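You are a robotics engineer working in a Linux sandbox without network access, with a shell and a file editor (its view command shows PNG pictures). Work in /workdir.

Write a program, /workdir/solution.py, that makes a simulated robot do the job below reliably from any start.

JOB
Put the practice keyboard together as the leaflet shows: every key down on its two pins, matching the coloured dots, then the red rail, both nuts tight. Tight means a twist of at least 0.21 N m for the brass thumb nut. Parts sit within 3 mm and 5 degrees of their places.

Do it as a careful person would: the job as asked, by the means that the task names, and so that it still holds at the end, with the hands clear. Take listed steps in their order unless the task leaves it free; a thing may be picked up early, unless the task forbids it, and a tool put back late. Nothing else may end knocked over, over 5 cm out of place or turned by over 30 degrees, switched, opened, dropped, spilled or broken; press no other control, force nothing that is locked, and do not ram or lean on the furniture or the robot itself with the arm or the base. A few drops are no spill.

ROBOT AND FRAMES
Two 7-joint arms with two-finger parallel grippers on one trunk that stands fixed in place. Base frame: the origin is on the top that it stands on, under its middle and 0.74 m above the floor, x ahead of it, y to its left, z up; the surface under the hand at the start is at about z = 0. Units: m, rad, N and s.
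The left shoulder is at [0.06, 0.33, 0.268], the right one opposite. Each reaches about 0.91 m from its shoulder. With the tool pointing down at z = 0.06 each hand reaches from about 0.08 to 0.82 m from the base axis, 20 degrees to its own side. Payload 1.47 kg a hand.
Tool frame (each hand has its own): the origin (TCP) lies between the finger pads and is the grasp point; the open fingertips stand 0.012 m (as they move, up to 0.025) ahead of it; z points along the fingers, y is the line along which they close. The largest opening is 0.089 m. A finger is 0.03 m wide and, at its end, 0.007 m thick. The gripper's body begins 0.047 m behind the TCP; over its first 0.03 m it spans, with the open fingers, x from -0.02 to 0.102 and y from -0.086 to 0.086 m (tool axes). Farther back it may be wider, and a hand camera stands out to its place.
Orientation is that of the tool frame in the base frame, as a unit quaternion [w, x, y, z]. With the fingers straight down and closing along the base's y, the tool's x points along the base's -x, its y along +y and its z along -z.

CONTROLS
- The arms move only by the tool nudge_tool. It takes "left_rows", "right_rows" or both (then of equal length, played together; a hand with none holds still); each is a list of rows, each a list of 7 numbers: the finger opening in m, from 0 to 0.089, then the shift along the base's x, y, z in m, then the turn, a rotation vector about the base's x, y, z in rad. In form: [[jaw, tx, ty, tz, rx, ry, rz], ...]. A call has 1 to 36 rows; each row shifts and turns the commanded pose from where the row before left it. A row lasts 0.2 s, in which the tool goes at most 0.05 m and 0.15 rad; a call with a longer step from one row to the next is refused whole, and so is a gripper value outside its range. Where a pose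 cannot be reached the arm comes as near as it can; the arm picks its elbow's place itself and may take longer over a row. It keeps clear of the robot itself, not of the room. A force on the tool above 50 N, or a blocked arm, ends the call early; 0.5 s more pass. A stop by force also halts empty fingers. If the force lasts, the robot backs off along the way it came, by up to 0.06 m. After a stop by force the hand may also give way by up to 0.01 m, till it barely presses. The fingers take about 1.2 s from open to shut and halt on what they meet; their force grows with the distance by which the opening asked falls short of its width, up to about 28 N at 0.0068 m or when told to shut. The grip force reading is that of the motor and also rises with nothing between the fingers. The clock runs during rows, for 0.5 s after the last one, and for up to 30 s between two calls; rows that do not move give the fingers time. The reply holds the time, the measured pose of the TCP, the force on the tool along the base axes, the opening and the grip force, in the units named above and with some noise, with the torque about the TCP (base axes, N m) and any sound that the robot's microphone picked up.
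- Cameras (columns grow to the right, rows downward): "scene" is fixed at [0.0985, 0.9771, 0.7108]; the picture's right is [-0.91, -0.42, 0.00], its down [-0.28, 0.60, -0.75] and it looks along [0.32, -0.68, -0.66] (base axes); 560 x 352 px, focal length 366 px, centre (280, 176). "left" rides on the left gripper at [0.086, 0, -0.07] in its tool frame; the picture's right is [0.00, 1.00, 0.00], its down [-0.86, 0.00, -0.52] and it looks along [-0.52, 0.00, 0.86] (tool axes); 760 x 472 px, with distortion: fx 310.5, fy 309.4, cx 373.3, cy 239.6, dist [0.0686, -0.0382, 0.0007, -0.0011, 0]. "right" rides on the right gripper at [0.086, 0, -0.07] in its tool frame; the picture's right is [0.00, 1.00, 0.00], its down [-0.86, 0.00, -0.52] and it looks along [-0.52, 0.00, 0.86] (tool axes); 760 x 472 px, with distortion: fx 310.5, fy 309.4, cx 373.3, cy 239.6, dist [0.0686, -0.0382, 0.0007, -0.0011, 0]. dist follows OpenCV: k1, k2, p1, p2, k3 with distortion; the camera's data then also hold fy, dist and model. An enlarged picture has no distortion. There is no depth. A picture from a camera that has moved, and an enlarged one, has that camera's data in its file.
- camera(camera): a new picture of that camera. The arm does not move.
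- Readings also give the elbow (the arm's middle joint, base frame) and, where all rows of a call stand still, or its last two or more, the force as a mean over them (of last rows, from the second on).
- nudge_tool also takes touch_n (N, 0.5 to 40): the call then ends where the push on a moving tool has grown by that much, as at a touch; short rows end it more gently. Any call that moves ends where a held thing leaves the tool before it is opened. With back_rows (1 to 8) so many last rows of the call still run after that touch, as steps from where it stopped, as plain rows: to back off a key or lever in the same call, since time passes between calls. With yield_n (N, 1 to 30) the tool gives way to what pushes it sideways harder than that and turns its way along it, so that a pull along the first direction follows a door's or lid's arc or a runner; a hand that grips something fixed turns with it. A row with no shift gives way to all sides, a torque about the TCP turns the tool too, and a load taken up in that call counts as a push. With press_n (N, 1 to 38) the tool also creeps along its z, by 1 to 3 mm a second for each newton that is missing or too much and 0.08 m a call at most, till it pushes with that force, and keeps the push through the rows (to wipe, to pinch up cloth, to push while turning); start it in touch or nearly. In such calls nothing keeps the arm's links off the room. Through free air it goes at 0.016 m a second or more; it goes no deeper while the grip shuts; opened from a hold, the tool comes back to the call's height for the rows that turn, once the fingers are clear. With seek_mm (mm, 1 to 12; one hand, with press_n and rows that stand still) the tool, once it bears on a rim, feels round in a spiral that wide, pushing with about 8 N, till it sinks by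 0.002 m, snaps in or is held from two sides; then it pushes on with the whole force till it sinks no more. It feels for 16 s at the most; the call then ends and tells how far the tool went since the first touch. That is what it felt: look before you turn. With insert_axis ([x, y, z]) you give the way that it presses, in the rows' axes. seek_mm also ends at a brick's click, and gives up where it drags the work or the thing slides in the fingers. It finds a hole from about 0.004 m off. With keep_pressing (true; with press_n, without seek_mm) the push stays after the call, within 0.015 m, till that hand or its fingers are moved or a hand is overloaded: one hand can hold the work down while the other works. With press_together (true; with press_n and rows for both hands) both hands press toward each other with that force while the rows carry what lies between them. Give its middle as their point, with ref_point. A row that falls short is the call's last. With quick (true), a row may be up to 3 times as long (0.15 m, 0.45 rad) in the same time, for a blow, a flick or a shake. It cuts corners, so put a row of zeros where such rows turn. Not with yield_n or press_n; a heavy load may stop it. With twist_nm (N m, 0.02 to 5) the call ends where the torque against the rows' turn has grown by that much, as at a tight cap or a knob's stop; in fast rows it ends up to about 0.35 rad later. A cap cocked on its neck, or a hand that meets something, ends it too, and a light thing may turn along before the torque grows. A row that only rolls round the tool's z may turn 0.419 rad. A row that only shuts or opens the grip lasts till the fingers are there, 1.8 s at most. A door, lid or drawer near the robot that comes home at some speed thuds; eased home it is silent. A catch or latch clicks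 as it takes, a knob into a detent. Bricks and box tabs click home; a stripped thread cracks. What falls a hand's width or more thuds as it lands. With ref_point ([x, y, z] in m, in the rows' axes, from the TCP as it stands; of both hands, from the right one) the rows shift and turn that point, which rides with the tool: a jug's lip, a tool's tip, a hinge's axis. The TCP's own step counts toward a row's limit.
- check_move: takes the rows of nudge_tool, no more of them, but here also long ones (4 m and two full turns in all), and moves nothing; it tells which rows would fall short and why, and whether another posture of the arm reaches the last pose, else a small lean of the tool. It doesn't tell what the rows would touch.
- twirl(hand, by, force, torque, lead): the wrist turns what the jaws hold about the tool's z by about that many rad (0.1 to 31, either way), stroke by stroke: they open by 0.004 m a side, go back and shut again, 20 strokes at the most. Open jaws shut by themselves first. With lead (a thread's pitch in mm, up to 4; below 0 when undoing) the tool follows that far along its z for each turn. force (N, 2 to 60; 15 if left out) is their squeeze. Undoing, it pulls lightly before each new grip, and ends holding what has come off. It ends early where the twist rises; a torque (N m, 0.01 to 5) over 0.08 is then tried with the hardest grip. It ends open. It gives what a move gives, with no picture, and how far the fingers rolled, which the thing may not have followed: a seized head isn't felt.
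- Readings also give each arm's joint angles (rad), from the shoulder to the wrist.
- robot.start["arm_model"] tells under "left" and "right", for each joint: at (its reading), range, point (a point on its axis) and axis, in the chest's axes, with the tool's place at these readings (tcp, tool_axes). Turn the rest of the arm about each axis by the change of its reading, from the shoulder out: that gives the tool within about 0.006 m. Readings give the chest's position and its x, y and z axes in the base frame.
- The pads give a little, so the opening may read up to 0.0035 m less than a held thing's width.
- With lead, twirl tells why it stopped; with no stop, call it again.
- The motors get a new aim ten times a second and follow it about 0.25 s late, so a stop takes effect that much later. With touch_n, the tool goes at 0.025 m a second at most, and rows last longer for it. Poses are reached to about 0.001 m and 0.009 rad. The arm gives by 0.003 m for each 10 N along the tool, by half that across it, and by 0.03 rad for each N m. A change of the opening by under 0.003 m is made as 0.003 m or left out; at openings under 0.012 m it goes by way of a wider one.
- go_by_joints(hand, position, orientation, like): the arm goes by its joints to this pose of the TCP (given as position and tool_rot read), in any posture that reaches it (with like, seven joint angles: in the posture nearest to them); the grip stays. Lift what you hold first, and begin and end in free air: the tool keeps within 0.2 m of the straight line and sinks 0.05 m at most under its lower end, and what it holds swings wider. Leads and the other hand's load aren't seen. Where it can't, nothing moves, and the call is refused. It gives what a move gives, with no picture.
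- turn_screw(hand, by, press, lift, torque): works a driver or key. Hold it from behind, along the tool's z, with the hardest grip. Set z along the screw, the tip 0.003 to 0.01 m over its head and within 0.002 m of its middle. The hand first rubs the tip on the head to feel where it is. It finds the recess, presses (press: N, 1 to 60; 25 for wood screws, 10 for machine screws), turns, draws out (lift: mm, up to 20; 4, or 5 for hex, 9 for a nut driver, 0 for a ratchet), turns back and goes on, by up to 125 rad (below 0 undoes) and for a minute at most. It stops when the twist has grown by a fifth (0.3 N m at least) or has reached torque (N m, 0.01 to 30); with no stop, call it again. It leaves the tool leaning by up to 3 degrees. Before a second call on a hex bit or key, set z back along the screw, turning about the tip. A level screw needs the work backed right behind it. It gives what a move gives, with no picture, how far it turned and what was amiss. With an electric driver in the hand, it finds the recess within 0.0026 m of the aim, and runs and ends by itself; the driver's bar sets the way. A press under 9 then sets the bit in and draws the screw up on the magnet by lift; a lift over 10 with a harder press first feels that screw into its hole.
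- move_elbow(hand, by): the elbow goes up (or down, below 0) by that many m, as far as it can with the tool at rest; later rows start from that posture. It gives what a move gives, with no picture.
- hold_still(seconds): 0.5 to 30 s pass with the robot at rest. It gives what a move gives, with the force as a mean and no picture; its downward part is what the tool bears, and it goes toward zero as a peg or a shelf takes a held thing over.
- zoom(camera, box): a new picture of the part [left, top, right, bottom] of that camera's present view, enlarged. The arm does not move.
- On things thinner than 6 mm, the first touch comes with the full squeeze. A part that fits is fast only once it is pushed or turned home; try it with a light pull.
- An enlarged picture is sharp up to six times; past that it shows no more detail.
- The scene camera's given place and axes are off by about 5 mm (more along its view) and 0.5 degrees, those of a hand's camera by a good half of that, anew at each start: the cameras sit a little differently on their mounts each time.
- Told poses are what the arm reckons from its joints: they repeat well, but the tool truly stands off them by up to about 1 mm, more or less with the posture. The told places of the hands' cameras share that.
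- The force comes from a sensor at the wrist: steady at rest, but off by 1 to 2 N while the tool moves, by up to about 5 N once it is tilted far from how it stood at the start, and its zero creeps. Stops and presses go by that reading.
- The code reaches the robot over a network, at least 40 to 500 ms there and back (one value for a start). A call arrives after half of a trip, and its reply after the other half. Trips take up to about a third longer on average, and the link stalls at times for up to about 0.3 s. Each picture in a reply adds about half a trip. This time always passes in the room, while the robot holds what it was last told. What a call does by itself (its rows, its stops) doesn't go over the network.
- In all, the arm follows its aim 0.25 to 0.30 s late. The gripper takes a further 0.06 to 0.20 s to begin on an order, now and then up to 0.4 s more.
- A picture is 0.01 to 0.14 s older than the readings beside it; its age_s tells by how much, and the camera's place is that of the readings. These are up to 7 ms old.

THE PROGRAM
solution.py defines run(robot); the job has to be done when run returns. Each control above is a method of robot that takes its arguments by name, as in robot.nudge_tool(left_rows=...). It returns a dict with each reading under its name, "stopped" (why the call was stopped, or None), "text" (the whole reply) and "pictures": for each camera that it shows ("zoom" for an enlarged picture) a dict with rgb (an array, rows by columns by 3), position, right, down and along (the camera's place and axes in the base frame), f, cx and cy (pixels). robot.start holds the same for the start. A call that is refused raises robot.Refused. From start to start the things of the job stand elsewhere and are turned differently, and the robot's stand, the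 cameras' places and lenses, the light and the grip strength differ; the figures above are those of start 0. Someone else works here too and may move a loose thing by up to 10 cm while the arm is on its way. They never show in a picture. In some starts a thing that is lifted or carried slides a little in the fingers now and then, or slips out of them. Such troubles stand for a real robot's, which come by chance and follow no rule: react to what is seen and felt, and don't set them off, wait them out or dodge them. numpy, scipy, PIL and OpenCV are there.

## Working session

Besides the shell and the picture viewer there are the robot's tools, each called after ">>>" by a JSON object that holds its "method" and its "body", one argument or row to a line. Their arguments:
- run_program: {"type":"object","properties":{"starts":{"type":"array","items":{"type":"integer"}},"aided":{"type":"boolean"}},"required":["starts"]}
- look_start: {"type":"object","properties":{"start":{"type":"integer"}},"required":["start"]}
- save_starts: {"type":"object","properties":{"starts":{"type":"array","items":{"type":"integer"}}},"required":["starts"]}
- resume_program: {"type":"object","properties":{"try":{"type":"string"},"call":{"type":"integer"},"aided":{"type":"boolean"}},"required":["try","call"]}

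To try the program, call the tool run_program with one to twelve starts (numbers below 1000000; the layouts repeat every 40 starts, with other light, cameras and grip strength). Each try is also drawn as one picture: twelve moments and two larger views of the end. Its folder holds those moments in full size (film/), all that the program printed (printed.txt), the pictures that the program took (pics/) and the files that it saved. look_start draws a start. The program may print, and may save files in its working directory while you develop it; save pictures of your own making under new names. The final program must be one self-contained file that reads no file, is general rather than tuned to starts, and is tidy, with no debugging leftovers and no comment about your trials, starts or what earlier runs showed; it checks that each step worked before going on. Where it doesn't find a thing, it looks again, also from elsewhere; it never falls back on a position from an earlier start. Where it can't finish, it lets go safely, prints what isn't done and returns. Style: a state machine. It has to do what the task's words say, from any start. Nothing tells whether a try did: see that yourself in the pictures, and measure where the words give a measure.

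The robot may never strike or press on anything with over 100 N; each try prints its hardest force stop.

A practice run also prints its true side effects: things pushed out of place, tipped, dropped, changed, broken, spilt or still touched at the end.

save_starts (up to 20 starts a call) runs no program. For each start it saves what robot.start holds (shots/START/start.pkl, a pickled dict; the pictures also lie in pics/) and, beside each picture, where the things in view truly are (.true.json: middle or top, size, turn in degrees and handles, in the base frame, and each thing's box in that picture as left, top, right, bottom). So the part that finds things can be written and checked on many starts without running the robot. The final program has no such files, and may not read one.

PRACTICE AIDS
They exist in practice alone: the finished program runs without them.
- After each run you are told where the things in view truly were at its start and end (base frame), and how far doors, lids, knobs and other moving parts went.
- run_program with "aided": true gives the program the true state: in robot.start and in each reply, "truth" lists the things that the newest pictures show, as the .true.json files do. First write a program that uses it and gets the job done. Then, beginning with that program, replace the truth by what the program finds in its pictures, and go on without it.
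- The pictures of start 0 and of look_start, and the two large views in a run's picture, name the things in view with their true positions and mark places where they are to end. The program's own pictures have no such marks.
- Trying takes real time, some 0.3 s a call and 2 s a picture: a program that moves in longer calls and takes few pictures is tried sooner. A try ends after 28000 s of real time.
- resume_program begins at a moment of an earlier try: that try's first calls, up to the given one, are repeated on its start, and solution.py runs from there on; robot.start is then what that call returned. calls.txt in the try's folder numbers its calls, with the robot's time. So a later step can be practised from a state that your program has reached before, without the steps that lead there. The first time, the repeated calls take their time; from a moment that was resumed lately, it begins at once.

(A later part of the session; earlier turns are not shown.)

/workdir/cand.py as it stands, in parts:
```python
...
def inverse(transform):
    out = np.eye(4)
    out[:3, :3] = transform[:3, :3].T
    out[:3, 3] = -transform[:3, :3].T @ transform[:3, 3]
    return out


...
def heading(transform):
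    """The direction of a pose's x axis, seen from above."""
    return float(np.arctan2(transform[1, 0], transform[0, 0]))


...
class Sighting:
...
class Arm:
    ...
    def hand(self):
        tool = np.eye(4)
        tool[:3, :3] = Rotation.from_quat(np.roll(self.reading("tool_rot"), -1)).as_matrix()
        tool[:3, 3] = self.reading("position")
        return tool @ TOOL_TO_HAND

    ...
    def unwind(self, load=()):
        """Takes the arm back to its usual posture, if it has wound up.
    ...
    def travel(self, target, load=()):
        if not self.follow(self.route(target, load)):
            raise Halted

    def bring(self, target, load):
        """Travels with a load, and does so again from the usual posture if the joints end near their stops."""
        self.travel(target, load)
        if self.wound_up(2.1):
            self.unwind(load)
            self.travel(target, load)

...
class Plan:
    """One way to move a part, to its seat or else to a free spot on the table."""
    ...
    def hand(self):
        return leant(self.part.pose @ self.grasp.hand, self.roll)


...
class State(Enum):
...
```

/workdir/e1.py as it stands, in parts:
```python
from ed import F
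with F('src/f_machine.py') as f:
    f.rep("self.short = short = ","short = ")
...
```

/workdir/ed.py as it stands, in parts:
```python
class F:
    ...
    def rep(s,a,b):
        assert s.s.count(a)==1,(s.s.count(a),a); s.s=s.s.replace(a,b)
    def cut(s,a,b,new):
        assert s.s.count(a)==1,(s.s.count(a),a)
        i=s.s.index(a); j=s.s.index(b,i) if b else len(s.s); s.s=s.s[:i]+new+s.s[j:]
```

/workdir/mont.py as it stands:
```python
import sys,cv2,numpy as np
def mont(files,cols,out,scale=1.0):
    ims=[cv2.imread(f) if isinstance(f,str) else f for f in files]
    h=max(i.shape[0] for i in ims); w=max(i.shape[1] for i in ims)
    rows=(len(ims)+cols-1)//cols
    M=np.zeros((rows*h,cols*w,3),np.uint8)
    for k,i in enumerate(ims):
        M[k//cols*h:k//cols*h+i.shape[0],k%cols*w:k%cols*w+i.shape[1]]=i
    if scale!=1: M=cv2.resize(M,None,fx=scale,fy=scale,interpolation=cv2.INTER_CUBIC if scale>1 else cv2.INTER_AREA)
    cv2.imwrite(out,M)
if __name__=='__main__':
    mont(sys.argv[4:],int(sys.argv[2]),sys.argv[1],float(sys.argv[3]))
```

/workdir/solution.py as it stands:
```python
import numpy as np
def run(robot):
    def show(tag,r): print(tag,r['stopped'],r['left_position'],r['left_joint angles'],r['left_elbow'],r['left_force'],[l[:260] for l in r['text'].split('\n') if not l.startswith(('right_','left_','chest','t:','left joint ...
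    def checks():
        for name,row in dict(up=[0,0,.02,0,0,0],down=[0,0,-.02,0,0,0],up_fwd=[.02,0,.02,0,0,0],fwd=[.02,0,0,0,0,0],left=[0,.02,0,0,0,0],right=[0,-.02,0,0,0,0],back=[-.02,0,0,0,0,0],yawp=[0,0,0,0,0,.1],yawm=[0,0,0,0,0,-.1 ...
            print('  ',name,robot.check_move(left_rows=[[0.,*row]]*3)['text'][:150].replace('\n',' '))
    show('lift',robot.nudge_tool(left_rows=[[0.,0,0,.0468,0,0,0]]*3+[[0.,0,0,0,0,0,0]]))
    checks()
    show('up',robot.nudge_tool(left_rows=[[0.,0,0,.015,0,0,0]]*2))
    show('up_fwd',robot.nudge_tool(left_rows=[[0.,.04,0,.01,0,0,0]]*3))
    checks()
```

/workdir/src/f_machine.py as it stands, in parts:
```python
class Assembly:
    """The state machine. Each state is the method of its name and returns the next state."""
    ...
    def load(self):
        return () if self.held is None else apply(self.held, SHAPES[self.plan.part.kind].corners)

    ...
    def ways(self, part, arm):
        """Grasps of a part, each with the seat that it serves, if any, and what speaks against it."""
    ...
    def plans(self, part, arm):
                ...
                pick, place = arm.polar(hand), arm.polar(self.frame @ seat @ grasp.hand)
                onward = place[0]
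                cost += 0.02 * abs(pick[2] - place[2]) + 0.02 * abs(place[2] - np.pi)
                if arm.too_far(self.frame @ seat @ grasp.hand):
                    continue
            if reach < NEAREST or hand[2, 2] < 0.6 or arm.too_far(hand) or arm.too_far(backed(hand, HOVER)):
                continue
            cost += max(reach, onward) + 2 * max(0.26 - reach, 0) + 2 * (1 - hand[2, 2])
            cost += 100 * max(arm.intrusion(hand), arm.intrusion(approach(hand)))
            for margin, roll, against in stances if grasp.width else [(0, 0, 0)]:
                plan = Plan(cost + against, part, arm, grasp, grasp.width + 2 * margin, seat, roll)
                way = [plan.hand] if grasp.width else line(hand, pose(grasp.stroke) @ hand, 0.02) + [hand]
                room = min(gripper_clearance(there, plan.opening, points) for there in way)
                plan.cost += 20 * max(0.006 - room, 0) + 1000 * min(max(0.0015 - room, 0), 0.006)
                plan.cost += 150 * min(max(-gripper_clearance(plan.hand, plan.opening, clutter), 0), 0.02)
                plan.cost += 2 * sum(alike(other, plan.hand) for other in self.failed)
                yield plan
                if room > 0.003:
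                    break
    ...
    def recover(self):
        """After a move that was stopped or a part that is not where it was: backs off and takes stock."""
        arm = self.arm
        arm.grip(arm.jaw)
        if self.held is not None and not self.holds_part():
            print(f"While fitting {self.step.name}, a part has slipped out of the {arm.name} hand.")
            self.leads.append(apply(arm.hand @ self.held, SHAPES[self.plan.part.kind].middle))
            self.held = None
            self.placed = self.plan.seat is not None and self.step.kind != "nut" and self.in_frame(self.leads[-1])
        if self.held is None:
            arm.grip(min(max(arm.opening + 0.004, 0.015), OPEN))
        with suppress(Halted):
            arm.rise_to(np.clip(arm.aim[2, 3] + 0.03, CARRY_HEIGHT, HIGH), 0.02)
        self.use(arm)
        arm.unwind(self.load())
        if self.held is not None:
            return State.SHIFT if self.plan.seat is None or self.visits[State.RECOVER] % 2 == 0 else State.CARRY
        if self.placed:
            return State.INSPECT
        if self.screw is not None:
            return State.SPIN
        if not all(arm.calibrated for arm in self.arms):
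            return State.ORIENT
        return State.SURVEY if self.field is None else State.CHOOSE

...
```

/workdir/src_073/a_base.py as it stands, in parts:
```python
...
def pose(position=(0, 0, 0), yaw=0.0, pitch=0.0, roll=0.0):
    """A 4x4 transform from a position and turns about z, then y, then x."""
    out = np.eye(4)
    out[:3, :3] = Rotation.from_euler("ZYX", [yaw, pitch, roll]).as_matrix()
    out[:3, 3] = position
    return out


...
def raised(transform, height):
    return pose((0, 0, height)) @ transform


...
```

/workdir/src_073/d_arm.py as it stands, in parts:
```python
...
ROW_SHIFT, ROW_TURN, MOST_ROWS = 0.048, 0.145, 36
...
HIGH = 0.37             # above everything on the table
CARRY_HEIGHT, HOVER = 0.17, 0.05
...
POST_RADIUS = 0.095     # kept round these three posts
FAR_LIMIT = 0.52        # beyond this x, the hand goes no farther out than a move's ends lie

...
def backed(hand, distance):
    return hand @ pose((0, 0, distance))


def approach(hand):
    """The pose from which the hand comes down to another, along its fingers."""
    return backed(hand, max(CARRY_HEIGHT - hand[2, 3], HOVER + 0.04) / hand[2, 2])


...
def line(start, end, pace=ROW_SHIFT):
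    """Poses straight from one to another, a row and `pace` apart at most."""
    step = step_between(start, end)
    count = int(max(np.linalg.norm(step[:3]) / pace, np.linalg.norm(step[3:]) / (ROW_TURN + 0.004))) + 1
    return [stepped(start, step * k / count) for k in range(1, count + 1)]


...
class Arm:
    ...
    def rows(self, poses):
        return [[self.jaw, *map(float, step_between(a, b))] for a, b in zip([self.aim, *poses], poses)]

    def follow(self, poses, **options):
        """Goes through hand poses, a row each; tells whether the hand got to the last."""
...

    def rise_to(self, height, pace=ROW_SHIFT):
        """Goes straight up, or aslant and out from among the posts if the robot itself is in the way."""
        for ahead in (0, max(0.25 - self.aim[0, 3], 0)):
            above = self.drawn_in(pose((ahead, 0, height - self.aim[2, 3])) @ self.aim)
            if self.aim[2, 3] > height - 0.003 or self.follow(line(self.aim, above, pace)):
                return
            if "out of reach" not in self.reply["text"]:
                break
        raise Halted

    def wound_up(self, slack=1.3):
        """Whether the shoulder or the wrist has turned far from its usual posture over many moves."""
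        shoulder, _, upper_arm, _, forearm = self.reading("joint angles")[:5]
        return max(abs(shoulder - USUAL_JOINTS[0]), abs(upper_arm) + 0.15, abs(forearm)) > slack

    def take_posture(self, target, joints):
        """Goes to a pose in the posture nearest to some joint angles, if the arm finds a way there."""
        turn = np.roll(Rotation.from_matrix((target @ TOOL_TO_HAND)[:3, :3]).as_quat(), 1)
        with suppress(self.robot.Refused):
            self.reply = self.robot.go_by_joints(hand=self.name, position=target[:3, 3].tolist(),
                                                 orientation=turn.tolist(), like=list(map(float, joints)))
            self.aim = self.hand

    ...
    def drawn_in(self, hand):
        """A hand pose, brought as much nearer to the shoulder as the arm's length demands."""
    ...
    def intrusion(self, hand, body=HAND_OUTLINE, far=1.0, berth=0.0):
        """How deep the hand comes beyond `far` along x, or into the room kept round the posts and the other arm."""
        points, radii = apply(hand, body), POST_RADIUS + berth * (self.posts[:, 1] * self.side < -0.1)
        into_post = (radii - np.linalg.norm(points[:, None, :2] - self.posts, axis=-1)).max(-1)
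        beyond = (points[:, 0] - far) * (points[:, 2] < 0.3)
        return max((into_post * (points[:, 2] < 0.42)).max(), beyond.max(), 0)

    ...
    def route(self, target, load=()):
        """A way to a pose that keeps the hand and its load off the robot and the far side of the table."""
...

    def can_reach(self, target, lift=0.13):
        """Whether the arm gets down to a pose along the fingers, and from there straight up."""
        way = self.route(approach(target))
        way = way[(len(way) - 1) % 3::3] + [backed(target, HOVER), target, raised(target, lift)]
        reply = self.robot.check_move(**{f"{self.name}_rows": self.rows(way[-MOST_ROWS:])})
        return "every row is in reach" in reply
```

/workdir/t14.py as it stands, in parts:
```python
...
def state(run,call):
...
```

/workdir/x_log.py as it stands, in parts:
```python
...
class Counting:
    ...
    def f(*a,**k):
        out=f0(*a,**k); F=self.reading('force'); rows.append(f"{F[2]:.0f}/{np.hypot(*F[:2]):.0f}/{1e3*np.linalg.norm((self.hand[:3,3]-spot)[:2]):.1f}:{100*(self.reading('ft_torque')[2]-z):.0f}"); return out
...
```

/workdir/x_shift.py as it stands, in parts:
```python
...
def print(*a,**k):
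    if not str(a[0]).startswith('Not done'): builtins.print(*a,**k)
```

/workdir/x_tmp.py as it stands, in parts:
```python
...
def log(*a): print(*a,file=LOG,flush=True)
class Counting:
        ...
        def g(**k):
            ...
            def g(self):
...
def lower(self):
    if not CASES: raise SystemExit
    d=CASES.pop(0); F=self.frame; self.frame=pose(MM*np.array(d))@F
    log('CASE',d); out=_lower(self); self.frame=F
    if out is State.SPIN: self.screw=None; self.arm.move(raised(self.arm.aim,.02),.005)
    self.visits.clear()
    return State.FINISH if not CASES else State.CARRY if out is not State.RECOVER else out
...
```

```bash
cd /workdir && python3 - <<'E'
from ed import F
with F('src/d_arm.py') as f:
    f.cut('''    def rise_to(self, height, pace=ROW_SHIFT):''','''    def wound_up(''','''    def rise_to(self, height, pace=ROW_SHIFT):
        """Goes straight up, or by another way if the robot itself stands in that one."""
        above = self.drawn_in(raised(self.aim, height - self.aim[2, 3]))
        if self.aim[2, 3] > height - 0.003 or self.follow(line(self.aim, above, pace)):
            return
        if "out of reach" not in self.reply["text"]:
            raise Halted
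        self.leave_posts(height)

    def leave_posts(self, height):
        """Goes out from among the posts and up to a height, after a step aside if the robot itself is in the way."""
        for ahead, aside, up in SIDESTEPS:
            corner = pose((ahead, aside * self.side, max(up, min(0.11 - self.aim[2, 3], 0)))) @ self.aim
            end = self.drawn_in(pose((max(OPEN_X - corner[0, 3], 0), 0, max(height - corner[2, 3], 0))) @ corner)
            way = line(self.aim, corner) + line(corner, end)
            if self.passable(way):
                if not self.follow(way):
                    break
                return
        raise Halted

''')
    f.rep('''FAR_LIMIT = 0.52 ''','''OPEN_X = 0.25           # from this x on, the hand is out from among them
SIDESTEPS = [(0, 0, 0), (0, 0.04, 0), (0, -0.04, 0), (0, 0.04, -0.05), (0, -0.04, -0.05), (-0.02, 0.08, 0),
             (-0.02, -0.08, 0), (0.04, 0, -0.05), (-0.04, 0.04, 0), (-0.04, -0.04, 0)]  # ahead, to the own side, up
FAR_LIMIT = 0.52 ''')
    f.cut('''    def can_reach(self, target, lift=0.13):''',None,'''    def passable(self, way):
        """Whether the arm gets through some hand poses, as far as the robot itself and its reach go."""
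        return "every row is in reach" in self.robot.check_move(**{f"{self.name}_rows": self.rows(way[-MOST_ROWS:])})

    def can_reach(self, target, lift=0.13):
        """Whether the arm gets down to a pose along the fingers, and from there straight up."""
        way = self.route(approach(target))
        return self.passable(way[(len(way) - 1) % 3::3] + [backed(target, HOVER), target, raised(target, lift)])
''')
with F('src/f_machine.py') as f:
    f.rep('''            arm.rise_to(np.clip(arm.aim[2, 3] + 0.03, CARRY_HEIGHT, HIGH), 0.02)
''','''            arm.rise_to(np.clip(arm.aim[2, 3] + 0.03, CARRY_HEIGHT, HIGH), 0.02)
            if arm.aim[0, 3] < OPEN_X - 0.01:
                arm.leave_posts(arm.aim[2, 3])
''')
    f.rep('''            cost += 100 * max(arm.intrusion(hand), arm.intrusion(approach(hand)))
''','''            cost += 100 * max(arm.intrusion(hand), arm.intrusion(approach(hand)))
            cost += 10 * arm.intrusion(approach(hand), berth=0.04)
''')
E
tail -c 600 src/d_arm.py; head -c 200 src/e_job.py; grep -n "def raised" -A3 src/a_base.py; grep -n "check_move" x_log.py | cut -c1-200; git diff --no-index src_073/d_arm.py src/d_arm.py | grep '^-' | tail -8
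```

```text
wind(load)
            self.travel(target, load)

    def passable(self, way):
        """Whether the arm gets through some hand poses, as far as the robot itself and its reach go."""
        return "every row is in reach" in self.robot.check_move(**{f"{self.name}_rows": self.rows(way[-MOST_ROWS:])})

    def can_reach(self, target, lift=0.13):
        """Whether the arm gets down to a pose along the fingers, and from there straight up."""
        way = self.route(approach(target))
        return self.passable(way[(len(way) - 1) % 3::3] + [backed(target, HOVER), target, raised(target, lift)])


# ---------------------------------------------------------------- the job

@dataclass
class Step:
    """One line of the leaflet: a kind of part and its pose in the frame when it is in place."""
  61:def raised(transform, height):
62-    return pose((0, 0, height)) @ transform
63-
64-
23:            if name=='check_move' and 'every row is in reach' not in out: log('      ~ check',out['text'][:170].replace('\n',' '))
25:            if name not in('camera','zoom','check_move') and (extra(out) or out['stopped']): log('      !',s.n,name,(out['stopped'] or '').split('; the comm')[0][:110],[e[:200] for e in extra(out)]bash: git: command not found
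```

```bash
cd /workdir && cat > mkwedge.py <<'E'
import pickle,zlib,base64,subprocess,sys
s0=pickle.load(open('shots/16/start.pkl','rb')); blob=base64.b64encode(zlib.compress(pickle.dumps({k:s0[k] for k in('arm_model','chest position')}))).decode()
open('x_tmp.py','w').write(open('x_log.py').read()+f'''
import pickle,zlib,base64
SEED,N={sys.argv[1]},{sys.argv[2]}
MODEL=pickle.loads(zlib.decompress(base64.b64decode("{blob}")))
'''+'''
def run(robot):
    r=Counting(robot); r.start=dict(robot.hold_still(seconds=.5),**MODEL); CUR.append(r); A=Assembly(r); CUR.append(A)
    c=robot.check_move(left_rows=[[0.,0,0,.01,0,0,0]]); print(type(c),list(c)[:5])
    A.frame=pose((.414,.094,0),np.radians(4))
    for s in A.steps[:14]: s.fitted=True
    A.step=A.steps[14]; arm=A.arm=A.arms[0]; arm.jaw=0
    A.field=np.ones_like(A.bare); A.foreign=np.zeros_like(A.bare)
    for a in A.arms: a.calibrated=True
    part=Sighting('nut',pose((*arm.hand[:2,3],0),heading(arm.hand))); g,seat,_=next(A.ways(part,arm))
    A.plan=Plan(0,part,arm,g,.04,seat); A.held=inverse(g.hand); state=State.CARRY; seq=[]
    while state is not State.LOWER and len(seq)<8:
        seq.append(state.name); A.visits[state]+=1
        try: state=getattr(A,state.name.lower())()
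        except Halted: state=State.RECOVER
    print(seq,state,arm.hand[:3,3].round(3))
    A.held=None; A.shift=None; rng=np.random.default_rng(SEED); out=[]
    for k in range(N):
        arm=A.arms[k*2//N]; A.use(arm); arm.jaw=0 if arm.side>0 else .03; arm.unwind(); A.holds_part=lambda: True
        log('TRIAL',k)
        y=rng.choice([-1,1])*rng.uniform(.11,.22); yaw=rng.uniform(-np.pi,np.pi); z=rng.uniform(.09,.2)
        try:
            arm.rise_to(.2); arm.travel(pose((.24,y,.2),yaw))
        except Halted: pass
        arm.follow(line(arm.aim,raised(arm.aim,z-arm.aim[2,3])))
        def safe(way):
            n=next((i for i,p in enumerate(way) if arm.intrusion(p)>0),len(way)); return way[:n] or [arm.aim]
        arm.follow(safe(line(arm.aim,pose((rng.uniform(.06,.16)-arm.aim[0,3],0,0))@arm.aim,.01)))
        d=rng.choice([-1,1]); arm.follow(safe(line(arm.aim,pose((0,.1*d,0))@arm.aim,.005))); w1='out of reach' in arm.reply['text']
        arm.follow(line(arm.aim,raised(arm.aim,max(.17-arm.aim[2,3],0)))); w2='out of reach' in arm.reply['text']
        at=arm.hand; tries=0; n0=r.n
        for tries in range(5):
            try:
                arm.rise_to(CARRY_HEIGHT); arm.bring(pose((.33,.1*arm.side,.2),arm.side*np.pi/2),()); break
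            except Halted:
                try: A.recover()
                except Halted: pass
        else: tries='STUCK'
        out.append(f'{arm.name[0]}{int(w1)}{int(w2)}:{tries}'+(f'({r.n-n0} calls at {at[:3,3].round(2)} {np.degrees(heading(at)):.0f})' if tries else ''))
        if tries=='STUCK': break
    print(*out)
''')
subprocess.run(['python3','dev.py','x_tmp.py'])
E
python3 mkwedge.py 1 40
```

```text
(no output)
```

>>> {"method": "resume_program", "body": {
  "try": "073_start216",
  "call": 508,
  "aided": true
}}

```text
start 216: the program ran to its end; ended at 1636 s after 283 calls; force stops 0; side effects: none; picture: runs/076_start216/film.png
truly, at the start (base frame, m): key frame middle [0.414, 0.094, 0.042], turned -86.0 degrees; white c key middle [0.472, -0.22, 0.011], turned -94.0 degrees; white d key middle [0.39, 0.33, 0.011], turned -90.0 degrees; white e key middle [0.411, -0.076, 0.011], turned 91.0 degrees; white f key middle [0.433, -0.285, 0.011], turned -92.0 degrees; white g key middle [0.209, 0.427, 0.011], turned -96.0 degrees; white a key middle [0.481, -0.158, 0.011], turned -85.0 degrees; white b key middle [0.369, 0.5, 0.011], turned -90.0 degrees; white top c key middle [0.161, 0.16, 0.011], turned -2.0 degrees; black key middle [0.383, 0.252, 0.017], turned -90.0 degrees; black key middle [0.416, 0.365, 0.017], turned -88.0 degrees; black key middle [0.383, 0.583, 0.017], turned -87.0 degrees; black key middle [0.218, -0.188, 0.017], turned -15.0 degrees; black key middle [0.522, -0.365, 0.017], turned 77.0 degrees; key stop rail middle [0.224, 0.099, 0.007], turned -87.0 degrees; brass thumb nut middle [0.224, 0.282, 0.008], turned -68.0 degrees
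truly, at the end (base frame, m): key frame middle [0.414, 0.094, 0.042], turned -86.0 degrees; white c key middle [0.414, 0.177, 0.042], turned -86.0 degrees; white d key middle [0.416, 0.153, 0.042], turned -86.0 degrees; white e key middle [0.417, 0.13, 0.042], turned -86.0 degrees; white f key middle [0.418, 0.106, 0.042], turned -86.0 degrees; white g key middle [0.42, 0.083, 0.042], turned -86.0 degrees; white a key middle [0.422, 0.059, 0.042], turned -86.0 degrees; white b key middle [0.424, 0.035, 0.042], turned -86.0 degrees; white top c key middle [0.425, 0.013, 0.042], turned -86.0 degrees; black key middle [0.444, 0.1, 0.048], turned -86.0 degrees; black key middle [0.439, 0.169, 0.048], turned -86.0 degrees; black key middle [0.441, 0.14, 0.048], turned -87.0 degrees; black key middle [0.446, 0.072, 0.048], turned -87.0 degrees; black key middle [0.447, 0.046, 0.048], turned -86.0 degrees; key stop rail middle [0.493, 0.1, 0.064], turned -86.0 degrees; brass thumb nut middle [0.224, 0.282, 0.008], turned -68.0 degrees
<class 'dict'> ['stopped', 'text', 'every row is in reach', 'truth', 'pictures']
['CARRY', 'RECOVER', 'CARRY'] State.LOWER [0.37 0.23 0.17]
l00:0 l00:0 l00:0 l00:0 l00:0 l00:0 l00:0 l00:0 l00:0 l10:0 l00:0 l00:0 l00:0 l00:0 l00:0 l00:0 l00:0 l00:0 l00:0 l00:0 r00:0 r00:0 r00:0 r00:0 r00:0 r00:0 r00:0 r00:0 r00:0 r00:0 r00:0 r00:0 r00:0 r00:0 r00:0 r00:0 r00:0 r00:0 r00:0 r00:0
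```

```bash
cd /workdir && python3 dev.py && wc -l solution.py && awk 'length>120' solution.py | head; grep -n "truth\|open(\|pickle\|imwrite\|DEBUG\|debug" solution.py | head; cp solution.py final_077.py; rm -rf src_077; cp -r src src_077; diff final_073.py solution.py; ls
```

```text
2164 solution.py
841a842,844
> OPEN_X = 0.25           # from this x on, the hand is out from among them
> SIDESTEPS = [(0, 0, 0), (0, 0.04, 0), (0, -0.04, 0), (0, 0.04, -0.05), (0, -0.04, -0.05), (-0.02, 0.08, 0),
>              (-0.02, -0.08, 0), (0.04, 0, -0.05), (-0.04, 0.04, 0), (-0.04, -0.04, 0)]  # ahead, to the own side, up
988,991c991,1007
<         """Goes straight up, or aslant and out from among the posts if the robot itself is in the way."""
<         for ahead in (0, max(0.25 - self.aim[0, 3], 0)):
<             above = self.drawn_in(pose((ahead, 0, height - self.aim[2, 3])) @ self.aim)
<             if self.aim[2, 3] > height - 0.003 or self.follow(line(self.aim, above, pace)):
---
>         """Goes straight up, or by another way if the robot itself stands in that one."""
>         above = self.drawn_in(raised(self.aim, height - self.aim[2, 3]))
>         if self.aim[2, 3] > height - 0.003 or self.follow(line(self.aim, above, pace)):
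>             return
>         if "out of reach" not in self.reply["text"]:
>             raise Halted
>         self.leave_posts(height)
> 
>     def leave_posts(self, height):
>         """Goes out from among the posts and up to a height, after a step aside if the robot itself is in the way."""
>         for ahead, aside, up in SIDESTEPS:
>             corner = pose((ahead, aside * self.side, max(up, min(0.11 - self.aim[2, 3], 0)))) @ self.aim
>             end = self.drawn_in(pose((max(OPEN_X - corner[0, 3], 0), 0, max(height - corner[2, 3], 0))) @ corner)
>             way = line(self.aim, corner) + line(corner, end)
>             if self.passable(way):
>                 if not self.follow(way):
>                     break
993,994d1008
<             if "out of reach" not in self.reply["text"]:
<                 break
1122a1137,1140
>     def passable(self, way):
>         """Whether the arm gets through some hand poses, as far as the robot itself and its reach go."""
>         return "every row is in reach" in self.robot.check_move(**{f"{self.name}_rows": self.rows(way[-MOST_ROWS:])})
> 
1126,1128c1144
<         way = way[(len(way) - 1) % 3::3] + [backed(target, HOVER), target, raised(target, lift)]
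<         reply = self.robot.check_move(**{f"{self.name}_rows": self.rows(way[-MOST_ROWS:])})
<         return "every row is in reach" in reply
---
>         return self.passable(way[(len(way) - 1) % 3::3] + [backed(target, HOVER), target, raised(target, lift)])
1597a1614
>             cost += 10 * arm.intrusion(approach(hand), berth=0.04)
2112a2130,2131
>             if arm.aim[0, 3] < OPEN_X - 0.01:
>                 arm.leave_posts(arm.aim[2, 3])
__pycache__
cand.py
dev.py
e1.py
ed.py
final_063.py
final_070.py
final_073.py
final_077.py
first.py
geo.py
hs.py
last.py
lay.py
log.txt
m1.py
m2.pkl
m2.py
m3.py
m4.py
m5.py
mkraw.py
mkresume.py
mkwedge.py
mont.py
pics
runs
shots
solution.py
src
src_025
src_028
src_030
src_034
src_036
src_044
src_046
src_054
src_062
src_063
src_068
src_072
src_073
src_077
start0
summ.py
t1.py
t10.py
t11.py
t12.py
t13.py
t14.py
t15.py
t16.py
t17.py
t18.py
t19.py
t2.py
t20.py
t21.py
t22.py
t23.py
t24.py
t25.py
t26.py
t27.py
t28.py
t29.py
t3.py
t30.py
t31.py
t32.py
t33.py
t33s.py
t34.py
t35.py
t36.py
t37.py
t38.py
t39.py
t4.py
t45.py
t46.py
t47.py
t48.py
t5.py
t50.py
t51.py
t52.py
t53.py
t54.py
t55.py
t6.py
t7.py
t8.py
t9.py
t_moved.py
t_other.py
t_spot.py
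v
x_cam.py
x_drop.py
x_dropper.py
x_key.py
x_log.py
x_map.py
x_nut.py
x_nutdrop.py
x_nutdrop_.py
x_post.py
x_press.py
x_prof.py
x_reach.py
x_reach2.py
x_shift.py
x_step.py
x_stir.py
x_stop1.py
x_stop2.py
x_tmp.py
x_tq.py
x_under.py
x_wig.py
xdbg.py
xlib.py
```

```bash
cd /workdir && cat last.py first.py
```

```text
import sys,glob,cv2,numpy as np
from mont import mont
ims=[]
for d in sorted(glob.glob(f'runs/{sys.argv[1]}_start*')):
    fs=sorted([f for f in glob.glob(d+'/pics/*.png') if 'scene' not in f],key=lambda f:int(f.split('/')[-1].split('_')[0]))
    im=cv2.imread(fs[-1])[20:400,130:630].copy(); cv2.putText(im,d.split('start')[1]+' '+fs[-1].split('/')[-1],(5,20),0,.7,(0,255,255),2); ims.append(im)
    print(d,repr(open(d+'/printed.txt').read()),fs[-1])
mont(ims,4,'v/a.png',1)
import sys,glob,cv2,json,numpy as np
from mont import mont
ims=[]
for d in sorted(glob.glob(f'runs/{sys.argv[1]}_start*')):
    fs=sorted([f for f in glob.glob(d+'/pics/*.png') if 'scene' not in f],key=lambda f:int(f.split('/')[-1].split('_')[0]))
    ns=[int(f.split('/')[-1].split('_')[0]) for f in fs]
    gaps=[i for i in range(1,len(fs)) if ns[i]-ns[i-1]>60]
    f=fs[gaps[0]]
    im=cv2.imread(f)[20:400,130:630].copy(); cv2.putText(im,d.split('start')[1]+' '+f.split('/')[-1],(5,20),0,.7,(0,255,255),2); ims.append(im)
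    print(d,[(ns[i-1],ns[i]) for i in gaps])
mont(ims,4,'v/a.png',.8)
```

```bash
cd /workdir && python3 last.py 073
```

```text
runs/073_start210 'While fitting thumb nut 2, a part has slipped out of the right hand.\n' runs/073_start210/pics/815_right.png
runs/073_start211 '' runs/073_start211/pics/720_left.png
runs/073_start212 'While fitting black key 3, a part has slipped out of the right hand.\nWhile fitting black key 5, a part has slipped out of the left hand.\n' runs/073_start212/pics/849_right.png
runs/073_start213 '' runs/073_start213/pics/710_right.png
runs/073_start214 'While fitting black key 4, a part has slipped out of the right hand.\n' runs/073_start214/pics/814_right.png
runs/073_start215 '' runs/073_start215/pics/706_right.png
runs/073_start216 'While fitting white key top C, a part has slipped out of the left hand.\nA hand could not be moved clear.\nNot done: thumb nut 1\nNot done: thumb nut 2\n' runs/073_start216/pics/561_left.png
runs/073_start217 '' runs/073_start217/pics/768_right.png
runs/073_start218 '' runs/073_start218/pics/705_right.png
runs/073_start219 '' runs/073_start219/pics/754_right.png
```

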